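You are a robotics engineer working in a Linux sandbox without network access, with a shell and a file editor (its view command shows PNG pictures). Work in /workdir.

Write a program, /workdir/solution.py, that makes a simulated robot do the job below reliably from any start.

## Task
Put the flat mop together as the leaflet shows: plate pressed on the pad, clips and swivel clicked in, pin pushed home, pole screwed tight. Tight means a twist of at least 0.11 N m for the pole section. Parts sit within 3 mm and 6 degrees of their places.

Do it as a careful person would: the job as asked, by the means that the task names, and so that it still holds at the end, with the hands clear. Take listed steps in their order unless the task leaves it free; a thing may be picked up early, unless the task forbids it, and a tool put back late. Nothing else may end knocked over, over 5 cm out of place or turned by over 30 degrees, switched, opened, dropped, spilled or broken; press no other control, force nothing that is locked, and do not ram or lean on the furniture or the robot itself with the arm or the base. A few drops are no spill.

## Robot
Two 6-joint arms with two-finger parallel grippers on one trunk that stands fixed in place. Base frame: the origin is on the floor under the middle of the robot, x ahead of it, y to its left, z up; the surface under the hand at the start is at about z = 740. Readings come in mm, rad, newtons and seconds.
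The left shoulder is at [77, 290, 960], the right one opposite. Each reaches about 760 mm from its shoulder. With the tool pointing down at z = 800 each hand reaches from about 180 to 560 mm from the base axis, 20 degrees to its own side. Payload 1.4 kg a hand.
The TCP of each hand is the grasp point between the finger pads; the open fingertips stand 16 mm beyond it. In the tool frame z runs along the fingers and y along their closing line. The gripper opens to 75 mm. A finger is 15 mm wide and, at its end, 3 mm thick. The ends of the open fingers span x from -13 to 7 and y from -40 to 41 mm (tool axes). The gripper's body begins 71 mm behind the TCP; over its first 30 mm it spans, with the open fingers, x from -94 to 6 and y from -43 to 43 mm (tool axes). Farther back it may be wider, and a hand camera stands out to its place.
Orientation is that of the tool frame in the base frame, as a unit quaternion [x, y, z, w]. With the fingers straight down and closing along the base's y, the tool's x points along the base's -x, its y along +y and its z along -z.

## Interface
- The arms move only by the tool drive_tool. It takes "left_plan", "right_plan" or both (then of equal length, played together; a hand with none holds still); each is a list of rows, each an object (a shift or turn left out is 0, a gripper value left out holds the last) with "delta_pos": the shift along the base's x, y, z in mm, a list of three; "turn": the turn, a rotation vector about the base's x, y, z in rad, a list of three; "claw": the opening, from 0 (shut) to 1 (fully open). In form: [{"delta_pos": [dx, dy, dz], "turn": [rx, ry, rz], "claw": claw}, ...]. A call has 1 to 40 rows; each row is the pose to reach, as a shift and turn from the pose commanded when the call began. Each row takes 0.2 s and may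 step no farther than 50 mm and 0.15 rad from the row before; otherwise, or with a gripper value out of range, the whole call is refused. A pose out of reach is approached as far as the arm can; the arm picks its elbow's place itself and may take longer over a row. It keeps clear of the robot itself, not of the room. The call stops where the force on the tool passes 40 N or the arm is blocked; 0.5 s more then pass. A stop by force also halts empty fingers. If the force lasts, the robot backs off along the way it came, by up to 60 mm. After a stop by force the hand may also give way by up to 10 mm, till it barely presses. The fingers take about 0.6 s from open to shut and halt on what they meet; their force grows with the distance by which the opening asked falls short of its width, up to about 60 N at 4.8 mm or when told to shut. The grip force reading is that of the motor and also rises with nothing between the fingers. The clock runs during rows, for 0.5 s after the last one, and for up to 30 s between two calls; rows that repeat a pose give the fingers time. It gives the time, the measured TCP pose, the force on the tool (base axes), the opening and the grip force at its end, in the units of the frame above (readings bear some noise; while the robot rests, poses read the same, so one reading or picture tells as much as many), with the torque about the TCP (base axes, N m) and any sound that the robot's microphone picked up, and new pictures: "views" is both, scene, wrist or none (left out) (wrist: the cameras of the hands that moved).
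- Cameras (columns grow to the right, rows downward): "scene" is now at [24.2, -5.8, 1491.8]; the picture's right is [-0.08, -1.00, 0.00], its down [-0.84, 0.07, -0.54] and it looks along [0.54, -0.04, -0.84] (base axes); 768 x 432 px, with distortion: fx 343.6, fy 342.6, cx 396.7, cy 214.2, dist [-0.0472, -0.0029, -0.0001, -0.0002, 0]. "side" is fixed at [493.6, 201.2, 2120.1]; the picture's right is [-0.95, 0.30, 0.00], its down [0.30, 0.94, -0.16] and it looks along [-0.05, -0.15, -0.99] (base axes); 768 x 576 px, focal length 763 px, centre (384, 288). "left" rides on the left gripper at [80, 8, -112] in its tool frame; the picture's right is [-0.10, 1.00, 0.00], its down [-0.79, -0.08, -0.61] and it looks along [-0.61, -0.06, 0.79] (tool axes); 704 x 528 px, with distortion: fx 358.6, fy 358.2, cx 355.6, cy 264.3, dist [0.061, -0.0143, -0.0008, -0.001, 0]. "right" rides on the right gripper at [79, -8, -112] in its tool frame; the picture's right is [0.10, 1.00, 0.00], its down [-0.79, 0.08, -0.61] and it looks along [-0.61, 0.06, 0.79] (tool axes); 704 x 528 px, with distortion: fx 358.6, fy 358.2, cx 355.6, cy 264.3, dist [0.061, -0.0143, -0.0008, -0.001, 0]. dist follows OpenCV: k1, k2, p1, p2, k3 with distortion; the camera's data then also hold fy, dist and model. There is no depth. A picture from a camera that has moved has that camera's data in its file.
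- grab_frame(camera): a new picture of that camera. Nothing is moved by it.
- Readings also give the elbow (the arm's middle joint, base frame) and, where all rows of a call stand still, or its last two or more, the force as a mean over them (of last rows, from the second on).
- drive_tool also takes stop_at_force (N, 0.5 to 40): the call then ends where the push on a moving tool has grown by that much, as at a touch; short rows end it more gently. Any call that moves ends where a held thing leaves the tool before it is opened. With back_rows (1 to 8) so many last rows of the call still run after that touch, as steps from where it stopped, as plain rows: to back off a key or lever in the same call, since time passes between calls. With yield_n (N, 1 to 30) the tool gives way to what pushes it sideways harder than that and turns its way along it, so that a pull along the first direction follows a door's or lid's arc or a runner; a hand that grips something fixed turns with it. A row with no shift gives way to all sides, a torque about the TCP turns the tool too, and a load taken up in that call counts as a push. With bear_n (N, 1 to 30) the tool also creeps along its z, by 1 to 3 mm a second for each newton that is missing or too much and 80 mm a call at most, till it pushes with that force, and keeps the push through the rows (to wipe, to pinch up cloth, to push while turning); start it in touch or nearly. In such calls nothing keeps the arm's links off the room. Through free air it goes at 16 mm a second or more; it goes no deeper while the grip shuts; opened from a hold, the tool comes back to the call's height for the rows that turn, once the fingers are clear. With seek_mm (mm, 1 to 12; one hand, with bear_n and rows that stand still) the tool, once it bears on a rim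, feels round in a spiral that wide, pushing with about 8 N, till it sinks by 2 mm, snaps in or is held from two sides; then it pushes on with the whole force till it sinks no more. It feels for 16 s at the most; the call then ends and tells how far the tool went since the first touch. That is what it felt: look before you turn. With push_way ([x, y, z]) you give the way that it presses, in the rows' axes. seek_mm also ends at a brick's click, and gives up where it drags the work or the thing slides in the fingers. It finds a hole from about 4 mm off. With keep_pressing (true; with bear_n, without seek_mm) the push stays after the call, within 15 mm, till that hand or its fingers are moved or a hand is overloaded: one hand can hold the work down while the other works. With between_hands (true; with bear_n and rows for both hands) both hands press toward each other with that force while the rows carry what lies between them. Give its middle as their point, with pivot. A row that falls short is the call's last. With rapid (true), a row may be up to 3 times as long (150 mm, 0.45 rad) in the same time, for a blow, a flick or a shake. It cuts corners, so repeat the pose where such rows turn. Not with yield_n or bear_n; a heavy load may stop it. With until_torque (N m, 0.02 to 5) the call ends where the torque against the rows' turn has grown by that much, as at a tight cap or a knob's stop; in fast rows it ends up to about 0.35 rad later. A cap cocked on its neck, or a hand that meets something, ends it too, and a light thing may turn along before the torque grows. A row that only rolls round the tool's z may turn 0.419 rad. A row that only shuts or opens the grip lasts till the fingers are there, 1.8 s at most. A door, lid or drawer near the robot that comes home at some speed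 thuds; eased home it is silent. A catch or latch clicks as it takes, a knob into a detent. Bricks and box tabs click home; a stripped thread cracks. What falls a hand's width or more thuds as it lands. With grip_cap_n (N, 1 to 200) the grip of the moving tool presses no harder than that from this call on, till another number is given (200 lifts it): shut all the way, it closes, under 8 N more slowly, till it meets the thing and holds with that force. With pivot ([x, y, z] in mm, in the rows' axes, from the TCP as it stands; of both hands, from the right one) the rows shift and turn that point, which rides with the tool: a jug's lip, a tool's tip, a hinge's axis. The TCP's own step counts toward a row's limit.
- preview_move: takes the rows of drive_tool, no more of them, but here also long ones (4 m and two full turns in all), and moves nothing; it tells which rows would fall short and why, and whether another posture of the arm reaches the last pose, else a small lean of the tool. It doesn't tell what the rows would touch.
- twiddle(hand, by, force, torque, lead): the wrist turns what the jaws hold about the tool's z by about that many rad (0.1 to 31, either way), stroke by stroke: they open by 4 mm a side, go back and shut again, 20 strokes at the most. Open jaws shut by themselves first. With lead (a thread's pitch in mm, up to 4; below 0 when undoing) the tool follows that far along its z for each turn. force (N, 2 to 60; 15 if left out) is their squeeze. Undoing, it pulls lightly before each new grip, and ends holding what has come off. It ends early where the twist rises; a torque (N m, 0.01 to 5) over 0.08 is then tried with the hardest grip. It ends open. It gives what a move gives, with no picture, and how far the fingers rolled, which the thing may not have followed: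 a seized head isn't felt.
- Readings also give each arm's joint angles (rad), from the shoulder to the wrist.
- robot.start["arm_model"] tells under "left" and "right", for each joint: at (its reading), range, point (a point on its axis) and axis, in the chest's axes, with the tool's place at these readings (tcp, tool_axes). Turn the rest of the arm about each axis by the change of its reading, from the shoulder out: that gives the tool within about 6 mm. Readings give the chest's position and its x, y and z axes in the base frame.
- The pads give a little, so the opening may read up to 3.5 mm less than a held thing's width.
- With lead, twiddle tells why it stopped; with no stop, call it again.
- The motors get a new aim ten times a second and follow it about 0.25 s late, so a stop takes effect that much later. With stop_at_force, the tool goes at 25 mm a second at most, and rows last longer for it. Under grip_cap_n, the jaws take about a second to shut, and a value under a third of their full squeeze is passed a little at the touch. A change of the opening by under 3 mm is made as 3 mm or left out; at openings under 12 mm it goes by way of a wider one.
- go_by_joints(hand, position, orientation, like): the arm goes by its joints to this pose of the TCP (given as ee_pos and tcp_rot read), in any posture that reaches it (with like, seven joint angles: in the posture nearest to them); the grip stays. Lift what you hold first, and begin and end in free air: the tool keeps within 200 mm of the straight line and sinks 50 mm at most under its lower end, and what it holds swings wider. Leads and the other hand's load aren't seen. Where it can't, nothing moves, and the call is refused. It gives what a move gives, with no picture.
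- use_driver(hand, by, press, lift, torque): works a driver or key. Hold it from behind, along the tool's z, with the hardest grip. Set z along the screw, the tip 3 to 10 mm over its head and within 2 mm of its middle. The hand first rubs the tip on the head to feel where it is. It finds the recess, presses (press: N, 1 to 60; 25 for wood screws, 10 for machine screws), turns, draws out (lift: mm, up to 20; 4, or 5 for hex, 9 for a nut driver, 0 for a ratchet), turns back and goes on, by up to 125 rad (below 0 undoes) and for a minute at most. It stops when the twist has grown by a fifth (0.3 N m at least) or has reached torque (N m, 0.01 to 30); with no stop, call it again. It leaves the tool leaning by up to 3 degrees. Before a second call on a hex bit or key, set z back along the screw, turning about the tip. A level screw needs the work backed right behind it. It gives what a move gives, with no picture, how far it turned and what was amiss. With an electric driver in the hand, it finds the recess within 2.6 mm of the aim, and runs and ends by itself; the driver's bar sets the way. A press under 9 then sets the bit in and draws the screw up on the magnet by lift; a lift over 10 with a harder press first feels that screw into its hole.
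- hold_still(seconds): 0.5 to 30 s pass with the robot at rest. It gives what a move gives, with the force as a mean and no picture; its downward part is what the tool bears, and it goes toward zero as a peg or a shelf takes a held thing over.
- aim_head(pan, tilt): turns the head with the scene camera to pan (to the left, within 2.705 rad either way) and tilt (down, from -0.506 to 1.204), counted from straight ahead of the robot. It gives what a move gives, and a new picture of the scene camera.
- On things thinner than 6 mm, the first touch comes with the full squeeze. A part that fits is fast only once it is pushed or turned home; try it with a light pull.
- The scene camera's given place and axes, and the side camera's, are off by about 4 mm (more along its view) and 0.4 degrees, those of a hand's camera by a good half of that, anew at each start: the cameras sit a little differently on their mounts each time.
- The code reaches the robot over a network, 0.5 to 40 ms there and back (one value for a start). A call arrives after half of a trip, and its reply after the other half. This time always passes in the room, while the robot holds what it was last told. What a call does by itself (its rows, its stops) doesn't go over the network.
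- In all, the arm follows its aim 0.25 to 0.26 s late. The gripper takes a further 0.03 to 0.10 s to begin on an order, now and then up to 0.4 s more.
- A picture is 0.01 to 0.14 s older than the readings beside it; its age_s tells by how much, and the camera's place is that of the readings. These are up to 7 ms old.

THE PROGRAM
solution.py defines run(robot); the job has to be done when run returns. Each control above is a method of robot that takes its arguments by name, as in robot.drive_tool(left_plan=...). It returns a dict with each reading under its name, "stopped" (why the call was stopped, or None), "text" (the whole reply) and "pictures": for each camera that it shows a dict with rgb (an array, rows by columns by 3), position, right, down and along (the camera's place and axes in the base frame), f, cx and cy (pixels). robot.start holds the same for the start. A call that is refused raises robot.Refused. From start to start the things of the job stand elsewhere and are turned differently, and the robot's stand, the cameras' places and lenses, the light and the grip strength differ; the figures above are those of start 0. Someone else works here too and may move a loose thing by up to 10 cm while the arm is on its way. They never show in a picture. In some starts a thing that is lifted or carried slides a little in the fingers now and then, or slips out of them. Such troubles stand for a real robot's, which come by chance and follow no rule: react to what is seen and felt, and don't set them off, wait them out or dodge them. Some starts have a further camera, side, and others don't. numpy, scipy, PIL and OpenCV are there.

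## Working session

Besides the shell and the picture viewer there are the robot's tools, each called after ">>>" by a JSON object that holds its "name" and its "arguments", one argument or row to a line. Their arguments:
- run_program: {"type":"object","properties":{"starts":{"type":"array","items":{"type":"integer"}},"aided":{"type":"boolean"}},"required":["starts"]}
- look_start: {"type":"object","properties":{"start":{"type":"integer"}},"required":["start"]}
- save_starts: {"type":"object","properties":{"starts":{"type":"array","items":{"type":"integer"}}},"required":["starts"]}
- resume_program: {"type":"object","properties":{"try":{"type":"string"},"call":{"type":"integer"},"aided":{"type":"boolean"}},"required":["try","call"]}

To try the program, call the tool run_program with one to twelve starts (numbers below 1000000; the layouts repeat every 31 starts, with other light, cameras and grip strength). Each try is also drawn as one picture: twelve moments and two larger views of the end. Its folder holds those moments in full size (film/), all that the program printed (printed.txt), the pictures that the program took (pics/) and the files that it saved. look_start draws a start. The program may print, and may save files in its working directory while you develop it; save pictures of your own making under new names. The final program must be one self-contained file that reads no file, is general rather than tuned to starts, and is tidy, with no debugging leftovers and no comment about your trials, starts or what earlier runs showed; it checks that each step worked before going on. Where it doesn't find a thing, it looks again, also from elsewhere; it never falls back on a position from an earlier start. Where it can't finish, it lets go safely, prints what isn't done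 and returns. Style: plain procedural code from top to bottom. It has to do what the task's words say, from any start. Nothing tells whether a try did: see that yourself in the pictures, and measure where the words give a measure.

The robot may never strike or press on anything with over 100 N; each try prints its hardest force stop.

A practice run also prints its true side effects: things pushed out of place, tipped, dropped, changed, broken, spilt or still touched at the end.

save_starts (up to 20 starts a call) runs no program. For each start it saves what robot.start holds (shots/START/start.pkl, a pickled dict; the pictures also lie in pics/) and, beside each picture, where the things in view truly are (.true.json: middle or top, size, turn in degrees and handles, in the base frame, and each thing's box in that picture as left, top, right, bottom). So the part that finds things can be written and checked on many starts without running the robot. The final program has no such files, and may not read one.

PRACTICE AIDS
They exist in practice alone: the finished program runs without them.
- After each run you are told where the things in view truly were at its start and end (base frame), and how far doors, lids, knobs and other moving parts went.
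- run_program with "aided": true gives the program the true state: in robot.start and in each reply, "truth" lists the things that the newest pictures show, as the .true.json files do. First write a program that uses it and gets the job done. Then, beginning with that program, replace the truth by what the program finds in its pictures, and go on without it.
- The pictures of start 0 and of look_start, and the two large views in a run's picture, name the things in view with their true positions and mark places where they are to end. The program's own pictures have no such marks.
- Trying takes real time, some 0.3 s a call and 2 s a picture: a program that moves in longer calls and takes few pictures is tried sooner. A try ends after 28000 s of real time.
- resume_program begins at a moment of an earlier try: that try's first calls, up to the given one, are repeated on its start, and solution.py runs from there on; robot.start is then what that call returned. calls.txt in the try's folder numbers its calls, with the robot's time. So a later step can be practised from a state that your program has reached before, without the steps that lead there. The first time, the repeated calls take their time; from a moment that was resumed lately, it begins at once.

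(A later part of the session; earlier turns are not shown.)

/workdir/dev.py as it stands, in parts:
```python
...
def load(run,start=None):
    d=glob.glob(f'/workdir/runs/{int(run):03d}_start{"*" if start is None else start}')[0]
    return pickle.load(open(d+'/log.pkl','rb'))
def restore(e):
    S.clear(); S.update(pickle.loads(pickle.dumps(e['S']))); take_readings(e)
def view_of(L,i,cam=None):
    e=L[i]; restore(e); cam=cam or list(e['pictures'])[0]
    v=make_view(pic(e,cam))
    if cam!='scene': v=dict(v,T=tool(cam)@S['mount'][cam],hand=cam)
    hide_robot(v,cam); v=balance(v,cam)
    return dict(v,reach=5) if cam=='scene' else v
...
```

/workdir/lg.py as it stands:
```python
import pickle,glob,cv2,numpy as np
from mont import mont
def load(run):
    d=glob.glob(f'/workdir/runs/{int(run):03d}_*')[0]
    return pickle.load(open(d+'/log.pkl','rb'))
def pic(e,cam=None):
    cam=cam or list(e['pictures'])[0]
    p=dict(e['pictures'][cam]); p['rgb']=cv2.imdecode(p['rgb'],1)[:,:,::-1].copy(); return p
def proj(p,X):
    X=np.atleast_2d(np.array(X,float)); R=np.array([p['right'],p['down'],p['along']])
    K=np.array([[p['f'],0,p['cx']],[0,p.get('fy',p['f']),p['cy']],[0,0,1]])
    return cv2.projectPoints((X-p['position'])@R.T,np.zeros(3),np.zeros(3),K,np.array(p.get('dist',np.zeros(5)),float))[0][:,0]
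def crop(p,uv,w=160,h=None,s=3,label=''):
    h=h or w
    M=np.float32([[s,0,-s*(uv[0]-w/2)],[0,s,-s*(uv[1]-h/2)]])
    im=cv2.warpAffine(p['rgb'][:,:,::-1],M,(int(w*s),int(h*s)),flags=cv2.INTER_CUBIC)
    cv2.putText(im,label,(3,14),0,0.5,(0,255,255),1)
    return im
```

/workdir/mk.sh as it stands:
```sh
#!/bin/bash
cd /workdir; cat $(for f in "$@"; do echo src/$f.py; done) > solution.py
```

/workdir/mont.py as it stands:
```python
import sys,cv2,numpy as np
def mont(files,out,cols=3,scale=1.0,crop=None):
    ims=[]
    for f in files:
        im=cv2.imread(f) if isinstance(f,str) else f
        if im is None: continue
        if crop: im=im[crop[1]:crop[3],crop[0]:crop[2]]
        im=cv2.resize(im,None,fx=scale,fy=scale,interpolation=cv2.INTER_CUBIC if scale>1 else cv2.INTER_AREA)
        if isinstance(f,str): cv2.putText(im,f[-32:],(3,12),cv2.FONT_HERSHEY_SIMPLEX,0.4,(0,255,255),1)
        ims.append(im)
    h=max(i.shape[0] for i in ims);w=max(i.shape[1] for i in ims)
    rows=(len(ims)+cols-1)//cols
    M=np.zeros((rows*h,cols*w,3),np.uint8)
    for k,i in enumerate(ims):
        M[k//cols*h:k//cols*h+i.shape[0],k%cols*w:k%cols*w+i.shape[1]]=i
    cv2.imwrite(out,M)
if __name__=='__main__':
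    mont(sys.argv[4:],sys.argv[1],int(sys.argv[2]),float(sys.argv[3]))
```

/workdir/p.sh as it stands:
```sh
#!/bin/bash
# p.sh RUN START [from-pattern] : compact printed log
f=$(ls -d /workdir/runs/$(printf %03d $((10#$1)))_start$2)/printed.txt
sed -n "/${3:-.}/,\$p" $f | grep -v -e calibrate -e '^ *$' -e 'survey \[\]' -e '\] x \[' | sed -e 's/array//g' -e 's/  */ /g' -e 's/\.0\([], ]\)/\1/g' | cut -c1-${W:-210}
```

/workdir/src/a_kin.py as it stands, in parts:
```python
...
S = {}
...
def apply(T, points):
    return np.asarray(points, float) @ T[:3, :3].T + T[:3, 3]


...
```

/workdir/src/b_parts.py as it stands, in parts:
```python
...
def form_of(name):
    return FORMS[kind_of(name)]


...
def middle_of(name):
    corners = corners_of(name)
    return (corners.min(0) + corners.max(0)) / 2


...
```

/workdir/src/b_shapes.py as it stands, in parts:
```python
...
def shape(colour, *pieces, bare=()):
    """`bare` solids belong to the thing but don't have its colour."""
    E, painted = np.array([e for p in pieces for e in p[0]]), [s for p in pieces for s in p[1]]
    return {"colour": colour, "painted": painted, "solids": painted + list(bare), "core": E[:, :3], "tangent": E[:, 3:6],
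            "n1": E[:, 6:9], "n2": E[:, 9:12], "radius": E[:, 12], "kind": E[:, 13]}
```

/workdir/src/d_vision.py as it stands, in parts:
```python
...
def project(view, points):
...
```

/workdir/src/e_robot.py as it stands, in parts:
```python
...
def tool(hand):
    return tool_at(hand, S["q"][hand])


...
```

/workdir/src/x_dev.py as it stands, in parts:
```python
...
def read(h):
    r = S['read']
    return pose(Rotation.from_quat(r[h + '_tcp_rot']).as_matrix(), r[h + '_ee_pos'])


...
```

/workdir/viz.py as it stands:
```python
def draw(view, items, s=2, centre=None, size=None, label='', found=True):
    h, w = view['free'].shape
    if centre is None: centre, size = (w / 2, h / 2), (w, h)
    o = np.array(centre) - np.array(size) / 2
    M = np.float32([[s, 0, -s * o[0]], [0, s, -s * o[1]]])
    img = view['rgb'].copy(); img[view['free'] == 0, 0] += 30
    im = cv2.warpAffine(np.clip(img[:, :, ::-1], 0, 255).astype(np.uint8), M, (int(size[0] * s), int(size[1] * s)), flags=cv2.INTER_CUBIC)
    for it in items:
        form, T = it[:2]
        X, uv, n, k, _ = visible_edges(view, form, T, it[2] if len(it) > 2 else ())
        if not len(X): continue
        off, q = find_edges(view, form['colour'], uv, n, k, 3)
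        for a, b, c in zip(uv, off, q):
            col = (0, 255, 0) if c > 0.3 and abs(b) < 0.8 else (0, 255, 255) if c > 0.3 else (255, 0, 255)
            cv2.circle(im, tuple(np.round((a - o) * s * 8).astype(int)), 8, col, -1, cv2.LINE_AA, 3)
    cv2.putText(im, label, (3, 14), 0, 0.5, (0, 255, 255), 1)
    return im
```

```bash
cd /workdir; ./p.sh 15 13 hover | grep -v -e 'spot ' -e 'at grasp' -e gripped | tail -32; echo; ./p.sh 15 3 "STEP push_in ('clip2" | tail -22; echo;  ./p.sh 15 21 "STEP push_in ('clip2" | tail -16
```

```text
[45 t=77] close_in 3 [-0.16 -0.67 0. ] 2.730234684781067
[47 t=79] landed 0.67 [ 1.32 1.3 0.33 0.11 -0.97 0.13] [-2.4 -1.4 0.3] <pad [401, -52, 745] -90 0> <plate [401, -51, 761] 90 0>
[51 t=86] lifted 0.73 0 0 <pad [398, -54, 764] -90 1> <plate [398, -53, 781] 90 1>
[51 t=86] bench [375. -60. 749.] 1.2599056593548101
[54 t=92] load plate 0.68 121 [-0.94 1.83 0.79 0.15 0.23 -0.14]
[57 t=95] set down plate [-0.27 0.61 1.45 0.04 -0.05 -0.15]
[60 t=98] STEP push_in ('clip1',)
[65 t=110] plan clip1 left final 26 tilts [0.04 0. ] [375.3 74.89 752.7 ]
[73 t=120] load clip1 0.85 37 [ 1.1 -0.13 0.09 -0.13 -0.2 -0.08]
[75 t=124] seat clip1 0.9 0.8 [-1.41 -1.01 30.27 1.17 0.07 -0.02] sd [0.44 0.41 0.56] [0.12 0.1 0.15]
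[79 t=127] seat clip1 0.97 0.83 [ 1.17 1.12 16.07 0.17 -0.06 0.03] sd [0.43 0.4 0.53] [0.13 0.1 0.16]
[87 t=135] close_in 2 [-0.02 -0.21 0. ] 2.327212115642851
[88 t=137] down [-0.69 0.1 1.55 0.12 0.07 -0.17] [-0.7 0. 0.9]
[90 t=137] seat clip1 0.92 0.8 [ 0.49 0.57 1.94 0.2 -0.24 -0.06] sd [0.45 0.4 0.55] [0.16 0.1 0.2 ]
[91 t=139] press 4 [-0.01 0.97 1.27 0.26 0.13 0.03] [ 1.1 -0.8 7.3]
[92 t=140] press 8 [-0.48 1.02 0.57 0.35 0.17 -0. ] [ 0.6 -1.1 10.8]
[93 t=142] REPLY drive_tool None {'heard': 'snap'}
[93 t=142] press 12 [-0.34 0.72 -1.17 0.21 -0.06 -0.06] [ 0.6 -0.3 13.2]
[95 t=143] seat clip1 0.9 0.79 [0.15 0.55 0.94 0.41 0.02 0.09] sd [0.46 0.41 0.56] [0.16 0.09 0.19]
[98 t=146] <plate [371, -57, 761] 90 0> <clip [257, 278, 751] 169 0> <clip [370, 78, 764] -90 0>
[98 t=146] STEP push_in ('clip2',)
[104 t=165] plan clip2 left relay 26 tilts [24.99 30. ] [350. 200. 740.]
[114 t=178] load clip2 0.82 29 [ 0.52 0.02 -0.51 -0.03 1.69 0.29]
[116 t=181] load clip2 0.91 32 [ 0.32 -0.03 0.02 0.11 0.96 -0.04]
[120 t=185] set down clip2 [0.77 0.72 0.54 0.09 0.06 0. ]
[123 t=188] plan clip2 right final 26 tilts [25.03 25. ] [ 373.38 -194.05 752.7 ]
[137 t=210] load clip2 0.55 19 [ 1. 0.29 -0.86 0.32 -0.63 0.21]
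[139 t=215] seat clip2 0.71 0.76 [ 0.46 -1.56 29.12 0.16 -0.72 -0.02] sd [0.86 0.47 0.55] [0.17 0.08 0.12]
[140 t=216] REPLY drive_tool stopped in row 1 (right hand): the held thing left the tool; the commanded pose is now the measured one {'stopped in row 1 (right hand)': 'the held thing left the tool; the commande
[140 t=216] TROUBLE stopped in row 1 (right hand): the held thing left the tool; the commanded pose is now the measured one
[140 t=216] TROUBLE stopped in row 1 (right hand): the held thing left the tool; the commanded pose is now the measured one
real time 172 cpu 11 calls 141 pictures 44

[125 t=182] STEP push_in ('clip2',)
[131 t=202] spot clip2 (0.85, 43, 0.74, ([-1.53, 6.86, 4.97, 65.17, -1.27, -3.43]))
[131 t=202] plan clip2 right relay 62 tilts [40.54 25. ] [250. 120. 740.]
[134 t=215] spot clip2 (0.7, 53, 9, ([-0.67, 7.9 , 0.75, -0.1 , -0.43, 3.94]))
[136 t=217] spot clip2 (0.64, 51, 9, ([-0.97, 3.24, -0.64, 0.15, -0.13, 0.36]))
[139 t=220] at grasp [-0.28 0.47 -0.09 0.16 0.22 -0. ]
[140 t=221] gripped clip2 62.1 62
[142 t=223] load clip2 0.56 34 [-2.68 -0. 1.39 -0.33 -3.04 0.12]
[143 t=225] REPLY drive_tool stopped in row 9 (right hand): the held thing left the tool; the commanded pose is now the measured one {'heard': 'thud', 'stopped in row 9 (right hand)': 'the held thing left the t
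[143 t=225] TROUBLE stopped in row 9 (right hand): the held thing left the tool; the commanded pose is now the measured one
[143 t=225] TROUBLE stopped in row 9 (right hand): the held thing left the tool; the commanded pose is now the measured one
real time 176 cpu 11 calls 144 pictures 42

[119 t=166] STEP push_in ('clip2',)
[125 t=184] spot clip2 (0.69, 58, 0.82, ([-2.07, 0.77, -0.01, 0.03, 0.01, -0.02]))
[125 t=184] plan clip2 left final 26 tilts [10. 10.] [ 348.76 -171.95 752.7 ]
[127 t=186] spot clip2 (0.9, 72, 9, ([-0.24, -0.89, 0.41, 0.03, 0.05, -0.21]))
[129 t=188] spot clip2 (0.84, 67, 9, ([-0.39, -0.26, -0.03, -0.02, -0.04, -0.16]))
[132 t=191] at grasp [ 0. -0.16 -1.12 0.31 0.08 -0.03]
[133 t=192] gripped clip2 25.1 26
[135 t=194] load clip2 0.92 39 [ 0.19 0.01 -0.43 -0.04 -0.69 0.08]
[137 t=201] seat clip2 0.81 0.67 [-1.33 0. 29.93 1.33 -0.21 0.37] sd [0.37 0.39 0.56] [0.14 0.12 0.19]
[141 t=205] seat clip2 0.92 0.69 [-0.69 -3.9 14.86 -0.1 0.35 -0.35] sd [0.38 0.4 0.53] [0.16 0.14 0.25]
[158 t=223] TROUBLE the left hand doesn't keep its line
[158 t=223] TROUBLE the left hand doesn't keep its line
real time 184 cpu 9 calls 159 pictures 40
```

```bash
cd /workdir; cat >> dev.py <<'EOF'
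def show(L,i,names,s=2,size=(230,200),label=None,after=True):
    v=view_of(L,i); at=L[i+1]['S']['at'] if after and i+1<len(L) else S['at']
    c=project(v,apply(at[names[0]],middle_of(names[0]))[None])[0]
    c=np.clip(c,np.array(size)/2,np.array(v['free'].shape[::-1])-np.array(size)/2)
    return draw(v,[(form_of(n),at[n]) for n in names],s,c,size,label or str(i))
EOF
cat > t13.py <<'EOF'
exec(open('dev.py').read())
L=load(15,3); ims=[show(L,i,['clip2'],1.5) for i in (131,134,136,142)]
L=load(15,13); print([(i,list(e['pictures'])) for i,e in enumerate(L) if e['pictures'] and i>120]); ims+=[show(L,i,['clip2'],1.5) for i in (126,128,137,139)]
for i in range(133,141): print(i,L[i]['call'],L[i].get('right_opening'),L[i].get('right_finger_force'),[ (t['centre'],t['tilt']) for t in L[i].get('truth',[]) if 'clip' in t['name']])
mont(ims,'v/a.png',4)
L=load(15,21)
for i in range(140,159):
    restore(L[i]); print(i,len(L[i]['kw'].get('left_plan',[])),tool('left')[:3,3], np.degrees(L[min(i+1,158)]['S']['cmd']['left']-S['q']['left']),S['force']['left'])
print(np.degrees(S['q']['left']))
EOF
rm -f v/a.png; python3 t13.py
```

```text
[(123, ['left']), (126, ['right']), (128, ['right']), (137, ['right']), (139, ['right'])]
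133 drive_tool 48.0 0.1 [([347.0, 202.0, 751.0], 0), ([370.0, 78.0, 764.0], 0)]
134 drive_tool 48.0 0.0 [([347.0, 202.0, 751.0], 0), ([370.0, 78.0, 764.0], 0)]
135 drive_tool 25.1 51.2 [([346.0, 201.0, 751.0], 0), ([370.0, 78.0, 764.0], 0)]
136 drive_tool 25.1 50.8 [([346.0, 199.0, 769.0], 1), ([370.0, 78.0, 764.0], 0)]
137 grab_frame None None [([346.0, 199.0, 769.0], 1), ([370.0, 78.0, 764.0], 0)]
138 drive_tool 25.1 51.2 [([372.0, -191.0, 793.0], 2), ([370.0, 78.0, 764.0], 0)]
139 grab_frame None None [([372.0, -191.0, 793.0], 2), ([370.0, 78.0, 764.0], 0)]
140 drive_tool 0.0 39.7 [([371.0, -192.0, 765.0], 0), ([370.0, 78.0, 764.0], 0)]
140 2 [ 345.69 -172.13  790.96] [-0.2   0.51 -1.21  0.78 -0.33  0.18] [ 0.4 -1.   0.2]
141 0 [ 345.69 -172.13  790.96] [-0.2   0.51 -1.21  0.78 -0.33  0.18] [ 0.4 -1.   0.2]
142 3 [ 348.84 -171.38  798.28] [-0.16  0.3  -0.49  0.32 -0.12  0.14] [-0.9  1.2 -1. ]
143 3 [ 348.32 -169.44  784.36] [-0.11  0.26 -0.89  0.53  0.06  0.05] [ 0.3 -0.8 -0.7]
144 3 [ 349.67 -173.15  800.37] [-0.1   0.9  -1.75  1.13  0.16  0.01] [-0.7  2.8 -0.3]
145 4 [ 350.88 -176.02  794.56] [-0.09  0.51  0.26 -0.63  0.21 -0.01] [-0.9  1.   0.7]
146 1 [ 347.34 -166.54  790.94] [-0.07 -0.72 -1.36  0.76  0.24 -0.02] [ 1.9 -2.7 -0.6]
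147 3 [ 351.23 -175.64  796.67] [-0.04 -0.31  0.18 -0.18  0.23 -0.09] [ 0.6 -1.   0.4]
148 1 [ 348.2  -167.73  795.75] [ 0.04 -0.86 -0.18 -0.03  0.26 -0.05] [ 0.5 -2.8 -0.8]
149 3 [ 347.9  -168.79  787.97] [ 0.02 -0.49 -0.77  0.14  0.21 -0.06] [ 0.1  0.  -1.5]
150 3 [ 348.77 -170.16  798.74] [ 0.02 -0.04 -1.75  0.99  0.15 -0.09] [-0.9  0.6 -0.3]
151 4 [ 350.18 -173.91  792.83] [ 0.01  1.28 -1.74  1.03  0.08 -0.11] [-0.8  2.8  0. ]
152 2 [ 350.28 -174.02  791.43] [ 0.02  1.   -1.05  0.71  0.1  -0.1 ] [-0.1 -1.1  0.5]
153 1 [ 348.98 -169.62  796.69] [ 0.09  0.71 -1.18  0.69  0.11 -0.04] [ 0.3 -2.   0.4]
154 3 [ 348.3  -169.66  784.22] [ 0.07  0.63 -1.44  1.1   0.03  0.06] [-0.3  1.8  1. ]
155 3 [ 348.27 -171.77  797.38] [-0.05  0.66 -1.23  0.95 -0.03  0.14] [-0.7  2.3  0.4]
156 3 [ 350.96 -174.59  794.4 ] [-0.01  0.74 -0.29 -0.03 -0.13  0.25] [-0.3  1.5 -0.1]
157 1 [ 348.83 -170.28  794.32] [ 0.   -0.89 -1.01  0.86 -0.18  0.33] [ 1.5 -3.2 -0.9]
158 3 [ 349.14 -170.39  790.13] [ 0.04 -0.53 -2.71  2.68 -0.11  0.04] [-0.8  2.  -0.3]
[  66.92   67.26   44.16   60.8    96.6  -104.1 ]
```

View /workdir/v/a.png

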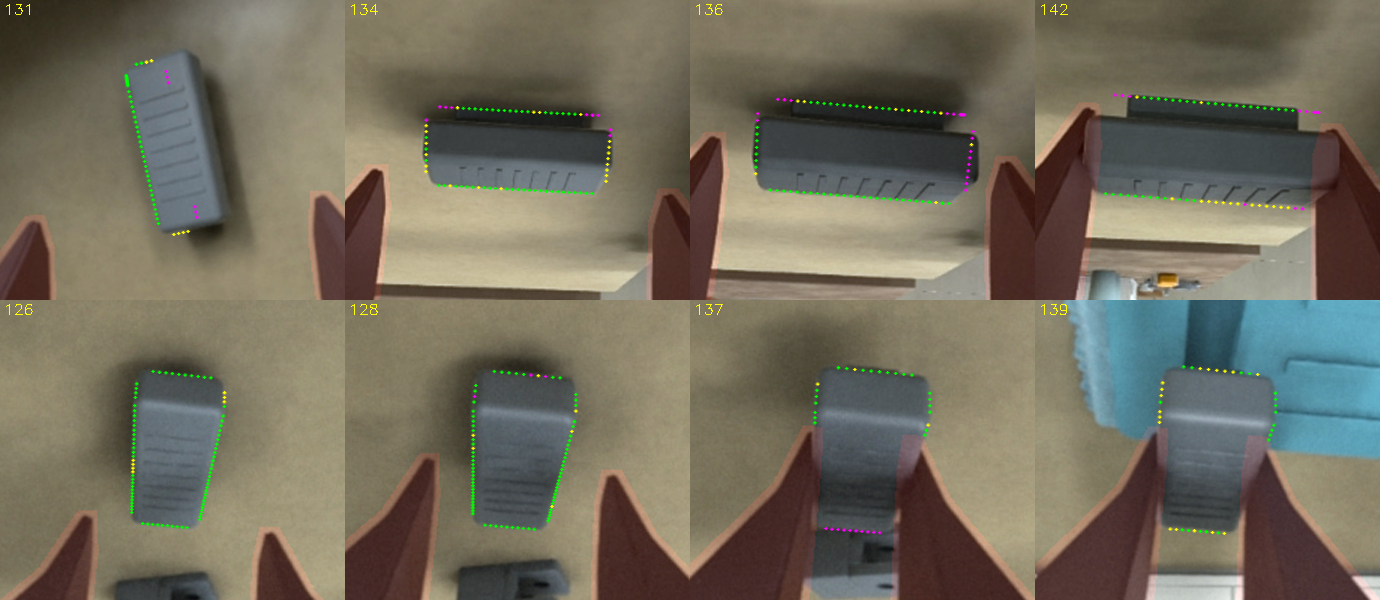

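```bash
cd /workdir; ls; wc -l src/*; cat b.sh; cat src/a_kin.py src/b_shapes.py
```

```text
__pycache__
b.sh
c1.py
c2.py
cal_0.pkl
cal_12.pkl
cal_5.pkl
cal_7.pkl
chk.py
dev.py
ed.py
g1.pkl
g1.py
g2.pkl
g2.py
g3.py
g4.pkl
g4.py
g5.py
geo.py
k1.py
k2.py
k3.py
k4.py
lg.py
mk.sh
mock.py
mont.py
p.sh
pics
runs
shots
solution.py
src
start0
t1.py
t10.py
t11.py
t12.py
t13.py
t14.py
t2.py
t3.py
t4.py
t5.py
t6.py
t7.py
t8.py
t9.py
tab.py
v
viz.py
   194 src/a_kin.py
    93 src/b_parts.py
    86 src/b_shapes.py
   181 src/c_plan.py
     0 src/cut.sh
   185 src/d_vision.py
    40 src/e1.py
    43 src/e2.py
    32 src/e3.py
    35 src/e4.py
    18 src/e5.py
    17 src/e6.py
    35 src/e7.py
   240 src/e_robot.py
   205 src/f_see.py
   198 src/g_find.py
   138 src/h_grasp.py
   123 src/i_handle.py
   152 src/j_steps.py
   140 src/old_kin.py
    99 src/x_dev.py
    21 src/x_dog.py
    71 src/x_log.py
  2346 total
#!/bin/bash
cd /workdir; ./mk.sh a_kin b_shapes b_parts c_plan d_vision e_robot f_see g_find h_grasp i_handle j_steps x_dog x_log "$@"; python3 -m py_compile solution.py && python3 -m pyflakes solution.py 2>/dev/null | head
import math
import time

import cv2
import numpy as np
from scipy.linalg import block_diag
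from scipy.spatial import ConvexHull
from scipy.spatial.transform import Rotation

UP = np.array([0.0, 0.0, 1.0])
EX = np.array([1.0, 0.0, 0.0])
EY = np.array([0.0, 1.0, 0.0])
HANDS = ("left", "right")
SIDE = {"left": 1.0, "right": -1.0}
OTHER = {"left": "right", "right": "left"}
TABLE = 740.0
S = {}


class Trouble(Exception):
    """A step went wrong; it may be tried again after a fresh look."""


# ---------------------------------------------------------------- geometry


def unit(v):
    return np.asarray(v, float) / np.linalg.norm(v)


def rot(v):
    return cv2.Rodrigues(np.asarray(v, float))[0]


def rotvec(R):
    return Rotation.from_matrix(R[:3, :3]).as_rotvec()


def spin(axis, angle):
    """Rotation matrices about the x, y or z axis (0, 1, 2) for one angle or an array of them."""
    angle = np.asarray(angle, float)
    i, j = (axis + 1) % 3, (axis + 2) % 3
    R = np.zeros(angle.shape + (3, 3))
    R[..., axis, axis] = 1
    R[..., i, i] = R[..., j, j] = np.cos(angle)
    R[..., j, i] = np.sin(angle)
    R[..., i, j] = -R[..., j, i]
    return R


def pose(R=None, p=None):
    R, p = np.eye(3) if R is None else np.asarray(R), np.zeros(3) if p is None else np.asarray(p)
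    T = np.zeros(np.broadcast_shapes(R.shape[:-2], p.shape[:-1]) + (4, 4))
    T[..., :3, :3], T[..., :3, 3], T[..., 3, 3] = R, p, 1
    return T


def inv(T):
    R = np.swapaxes(T[..., :3, :3], -1, -2)
    return pose(R, -(R @ T[..., :3, 3:])[..., 0])


def apply(T, points):
    return np.asarray(points, float) @ T[:3, :3].T + T[:3, 3]


def shifted(T, d):
    return pose(T[..., :3, :3], T[..., :3, 3] + d)


def turned(T, v, about):
    R = rot(v)
    return pose(R @ T[:3, :3], about + R @ (T[:3, 3] - about))


def twist(T, T0):
    return np.r_[T[:3, 3] - T0[:3, 3], rotvec(T[:3, :3] @ T0[:3, :3].T)]


def nudged(T, d):
    return pose(rot(d[3:]) @ T[:3, :3], T[:3, 3] + d[:3])


def heading(T):
    return math.atan2(T[1, 0], T[0, 0])


def level(T, z):
    return pose(spin(2, heading(T)), (T[0, 3], T[1, 3], z))


def wrap(a, period=2 * math.pi):
    return (a + period / 2) % period - period / 2


def tilt_of(T):
    return math.acos(min(1.0, max(-1.0, T[2, 2])))


def skew(v):
    return np.array([[0, -v[2], v[1]], [v[2], 0, -v[0]], [-v[1], v[0], 0]])


def frame(z, y):
    z = unit(z)
    x = unit(np.cross(y, z))
    return np.column_stack([x, np.cross(z, x), z])


# ---------------------------------------------------------------- arm kinematics
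# An arm's calibration: base shift (0-2, mm), base lean (3-4), joint offsets (5-10), and the sag of the
# shoulder, elbow and wrist (11-13).

SHOULDER_OUT, UPPER_ARM, WRIST_DROP = 20.0, 264.0, 74.0
FOREARM, FOREARM_ANGLE = math.hypot(245, 60), math.atan2(60, 245)
WRIST_TO_TCP = np.array([44.0, 0.0, 166.3])
TOOL_DOWN = np.diag([-1.0, 1.0, -1.0])
Q_LOW = np.array([-1.9, -1.2, 0.25, -1.536, 0.3, -2.059])
Q_HIGH = np.array([1.75, 1.9, 2.85, 1.536, 2.84, 2.059])
STIFFNESS = np.array([80.0, 80.0, 80.0, 10.0, 10.0, 10.0])
FRICTION = np.radians([0.2, 0.55, 0.4, 0.27, 0.35, 0.35])


def arm_base(hand):
    return np.array([60.0, 300.0 * SIDE[hand], 960.0])


def chain(hand, q):
    """Shoulder, elbow, pitch joint and wrist centre of the nominal arm, and its tool pose."""
    s = SIDE[hand]
    R = spin(2, -s * q[..., 0])
    shoulder = arm_base(hand) + R[..., 0] * SHOULDER_OUT
    R = R @ spin(1, q[..., 1])
    elbow = shoulder + R[..., 2] * UPPER_ARM
    R = R @ spin(1, q[..., 2] - math.pi / 2)
    pitch = elbow + R @ (245.0, 0.0, 60.0)
    R = R @ spin(1, q[..., 3] - math.pi / 2)
    wrist = pitch - R[..., 2] * WRIST_DROP
    R = R @ spin(0, s * (q[..., 4] - math.pi / 2)) @ spin(2, s * q[..., 5]) @ TOOL_DOWN
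    return shoulder, elbow, pitch, wrist, pose(R, wrist + R @ WRIST_TO_TCP)


def nominal_joints(hand, T):
    """The elbow-up joint angles of the nominal arm for tool poses, and whether it is long enough."""
    s = SIDE[hand]
    w = T[..., :3, 3] - T[..., :3, :3] @ WRIST_TO_TCP - arm_base(hand)
    azimuth = np.arctan2(w[..., 1], w[..., 0])
    M = spin(2, -azimuth) @ T[..., :3, :3] @ TOOL_DOWN
    pitch = np.arctan2(M[..., 0, 2], M[..., 2, 2])
    r = np.hypot(w[..., 0], w[..., 1]) - SHOULDER_OUT + WRIST_DROP * np.sin(pitch)
    h = w[..., 2] + WRIST_DROP * np.cos(pitch)
    d = np.clip(np.hypot(r, h), 60, UPPER_ARM + FOREARM - 0.01)
    q1 = np.arctan2(r, h) - np.arccos((d * d + UPPER_ARM ** 2 - FOREARM ** 2) / (2 * d * UPPER_ARM))
    q2 = np.arccos((d * d - UPPER_ARM ** 2 - FOREARM ** 2) / (2 * FOREARM * UPPER_ARM)) + FOREARM_ANGLE
    q = np.stack([-s * azimuth, q1, q2, wrap(pitch - q1 - q2 + math.pi),
                  math.pi / 2 - s * np.arcsin(np.clip(M[..., 1, 2], -1, 1)), s * np.arctan2(M[..., 1, 0], M[..., 1, 1])], -1)
    return q, (d > 61) & (d < UPPER_ARM + FOREARM - 5)


def joint_error(q, c):
    """How far the links truly stand from the motors' readings: offsets and sag under their own weight."""
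    pitch, side = q[..., 1] + q[..., 2] + q[..., 3] - math.pi, q[..., 4] - math.pi / 2
    wrist = -np.sin(pitch) * (1 + 0.5 * np.cos(side))
    elbow = 4.6 * np.sin(q[..., 1] + q[..., 2] - FOREARM_ANGLE) + wrist
    zero = np.zeros_like(pitch)
    return c[5:11] + np.stack([zero, c[11] * (elbow + 8.2 * np.sin(q[..., 1]) - 8.5), c[12] * (elbow - 4.5), c[13] * wrist,
                               -0.5 * c[13] * np.sin(side) * np.cos(pitch), zero], -1)


def base_error(hand, c):
    return shifted(turned(np.eye(4), (c[3], c[4], 0), arm_base(hand)), c[:3])


def calibration(hand, x=None):
    return (S["x"] if x is None else x)[14 * HANDS.index(hand):][:14]


def tool_at(hand, q, x=None):
    """Where the tool truly is at these joint readings."""
    c = calibration(hand, x)
    return base_error(hand, c) @ chain(hand, q + joint_error(q, c))[4]


def joints_for(hand, T, margin=0.04):
    """The joint readings at which the tool truly has these poses, and whether the arm can take them."""
    c = calibration(hand)
    true, ok = nominal_joints(hand, inv(base_error(hand, c)) @ T)
    q = true - joint_error(true - joint_error(true, c), c)
    return q, ok & (q > Q_LOW + margin).all(-1) & (q < Q_HIGH - margin).all(-1) & (q[..., 2] > 0.45)


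def jacobian(hand, q):
    T = tool_at(hand, q)
    return np.array([twist(U, T) for U in tool_at(hand, q + 1e-5 * np.eye(6))]).T / 1e-5


# ---------------------------------------------------------------- shapes
# A shape is a set of convex solids and of edge samples. An edge sample has a core point, a tangent,
# a rounding radius, the normals of its two faces and a kind.

OUTLINE, BARREL, RIM, BORDER = 0, 1, 2, 3


def hull(points):
    h = ConvexHull(np.asarray(points, float))
    return {"points": h.points[h.vertices], "planes": np.unique(h.equations.round(4), axis=0)}


def block(low, high):
    return hull([(x, y, z) for x in (low[0], high[0]) for y in (low[1], high[1]) for z in (low[2], high[2])])


def samples(a, b, gap):
    a, b = np.asarray(a, float), np.asarray(b, float)
    n = max(1, round(np.linalg.norm(b - a) / gap))
    return a + (b - a) * (0.5 + np.arange(n)[:, None]) / n


def edge(a, b, n1, n2, radius, kind, gap):
    t = unit(np.subtract(b, a))
    return [np.r_[p, t, n1, n2, radius, kind] for p in samples(a, b, gap)]


def box(low, high, bevel=0.0, corner=0.0, gap=2.0):
    """A box with rounded edges; `corner` leaves the rounded upright corners of a slab out."""
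    low, high, E = np.array(low, float), np.array(high, float), np.eye(3)
    edges = []
    for k in range(2 if corner else 3):
        i, j = (k + 1) % 3, (k + 2) % 3
        for si in (-1, 1):
            for sj in (-1, 1):
                a, b = low + max(bevel, corner) + 0.5, high - max(bevel, corner) - 0.5
                a[i] = b[i] = high[i] - bevel if si > 0 else low[i] + bevel
                a[j] = b[j] = high[j] - bevel if sj > 0 else low[j] + bevel
                edges += edge(a, b, si * E[i], sj * E[j], bevel, OUTLINE, gap)
    return edges, [block(low + 0.3 * bevel, high - 0.3 * bevel)]


def rim(centre, half_x, half_y, inward, gap=2.0, kind=RIM):
    """The edges of a level rectangle where a bright top face ends and something darker (or bluer) begins."""
    edges = []
    for n, t, d, w in ((EX, EY, half_x, half_y), (EY, EX, half_y, half_x)):
        for s in (-1, 1):
            c = np.asarray(centre, float) + s * d * n
            edges += edge(c - (w - 1.2) * t, c + (w - 1.2) * t, UP, -s * n if inward else s * n, 0, kind, gap)
    return edges, []


def ring(centre, axis, radius, kind, count, bevel=0.0):
    F = frame(axis, (0.6, 0.64, 0.48))
    edges = []
    for a in np.arange(count) * 2 * math.pi / count:
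        out = F @ (math.cos(a), math.sin(a), 0)
        p = np.asarray(centre, float) + (radius - bevel) * out - bevel * F[:, 2]
        edges.append(np.r_[p, np.cross(F[:, 2], out), F[:, 2], -out if kind == RIM else out, bevel, kind])
    return edges, []


def cylinder(a, b, radius, ends=(1, 1), bevel=0.5, gap=2.0):
    a, b = np.array(a, float), np.array(b, float)
    t = unit(b - a)
    edges = [e for s in (1, -1) for e in edge((a + t, b - t)[::s][0], (a + t, b - t)[::s][1], t, t, radius, BARREL, gap)]
    for c, n, wanted in ((a, -t, ends[0]), (b, t, ends[1])):
        if wanted:
            edges += ring(c, n, radius, OUTLINE, 32, bevel)[0]
    F = frame(t, (0.6, 0.64, 0.48))
    round_ = [F @ (math.cos(k * math.pi / 8), math.sin(k * math.pi / 8), 0) * radius for k in range(16)]
    return edges, [hull([c + o for c in (a, b) for o in round_])]


def cone(low, high, r0, r1):
    turns = np.arange(16) * math.pi / 8
    return [], [hull([(r * math.cos(a), r * math.sin(a), z) for r, z in ((r0, low), (r1, high)) for a in turns])]


def shape(colour, *pieces, bare=()):
    """`bare` solids belong to the thing but don't have its colour."""
    E, painted = np.array([e for p in pieces for e in p[0]]), [s for p in pieces for s in p[1]]
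    return {"colour": colour, "painted": painted, "solids": painted + list(bare), "core": E[:, :3], "tangent": E[:, 3:6],
            "n1": E[:, 6:9], "n2": E[:, 9:12], "radius": E[:, 12], "kind": E[:, 13]}
```

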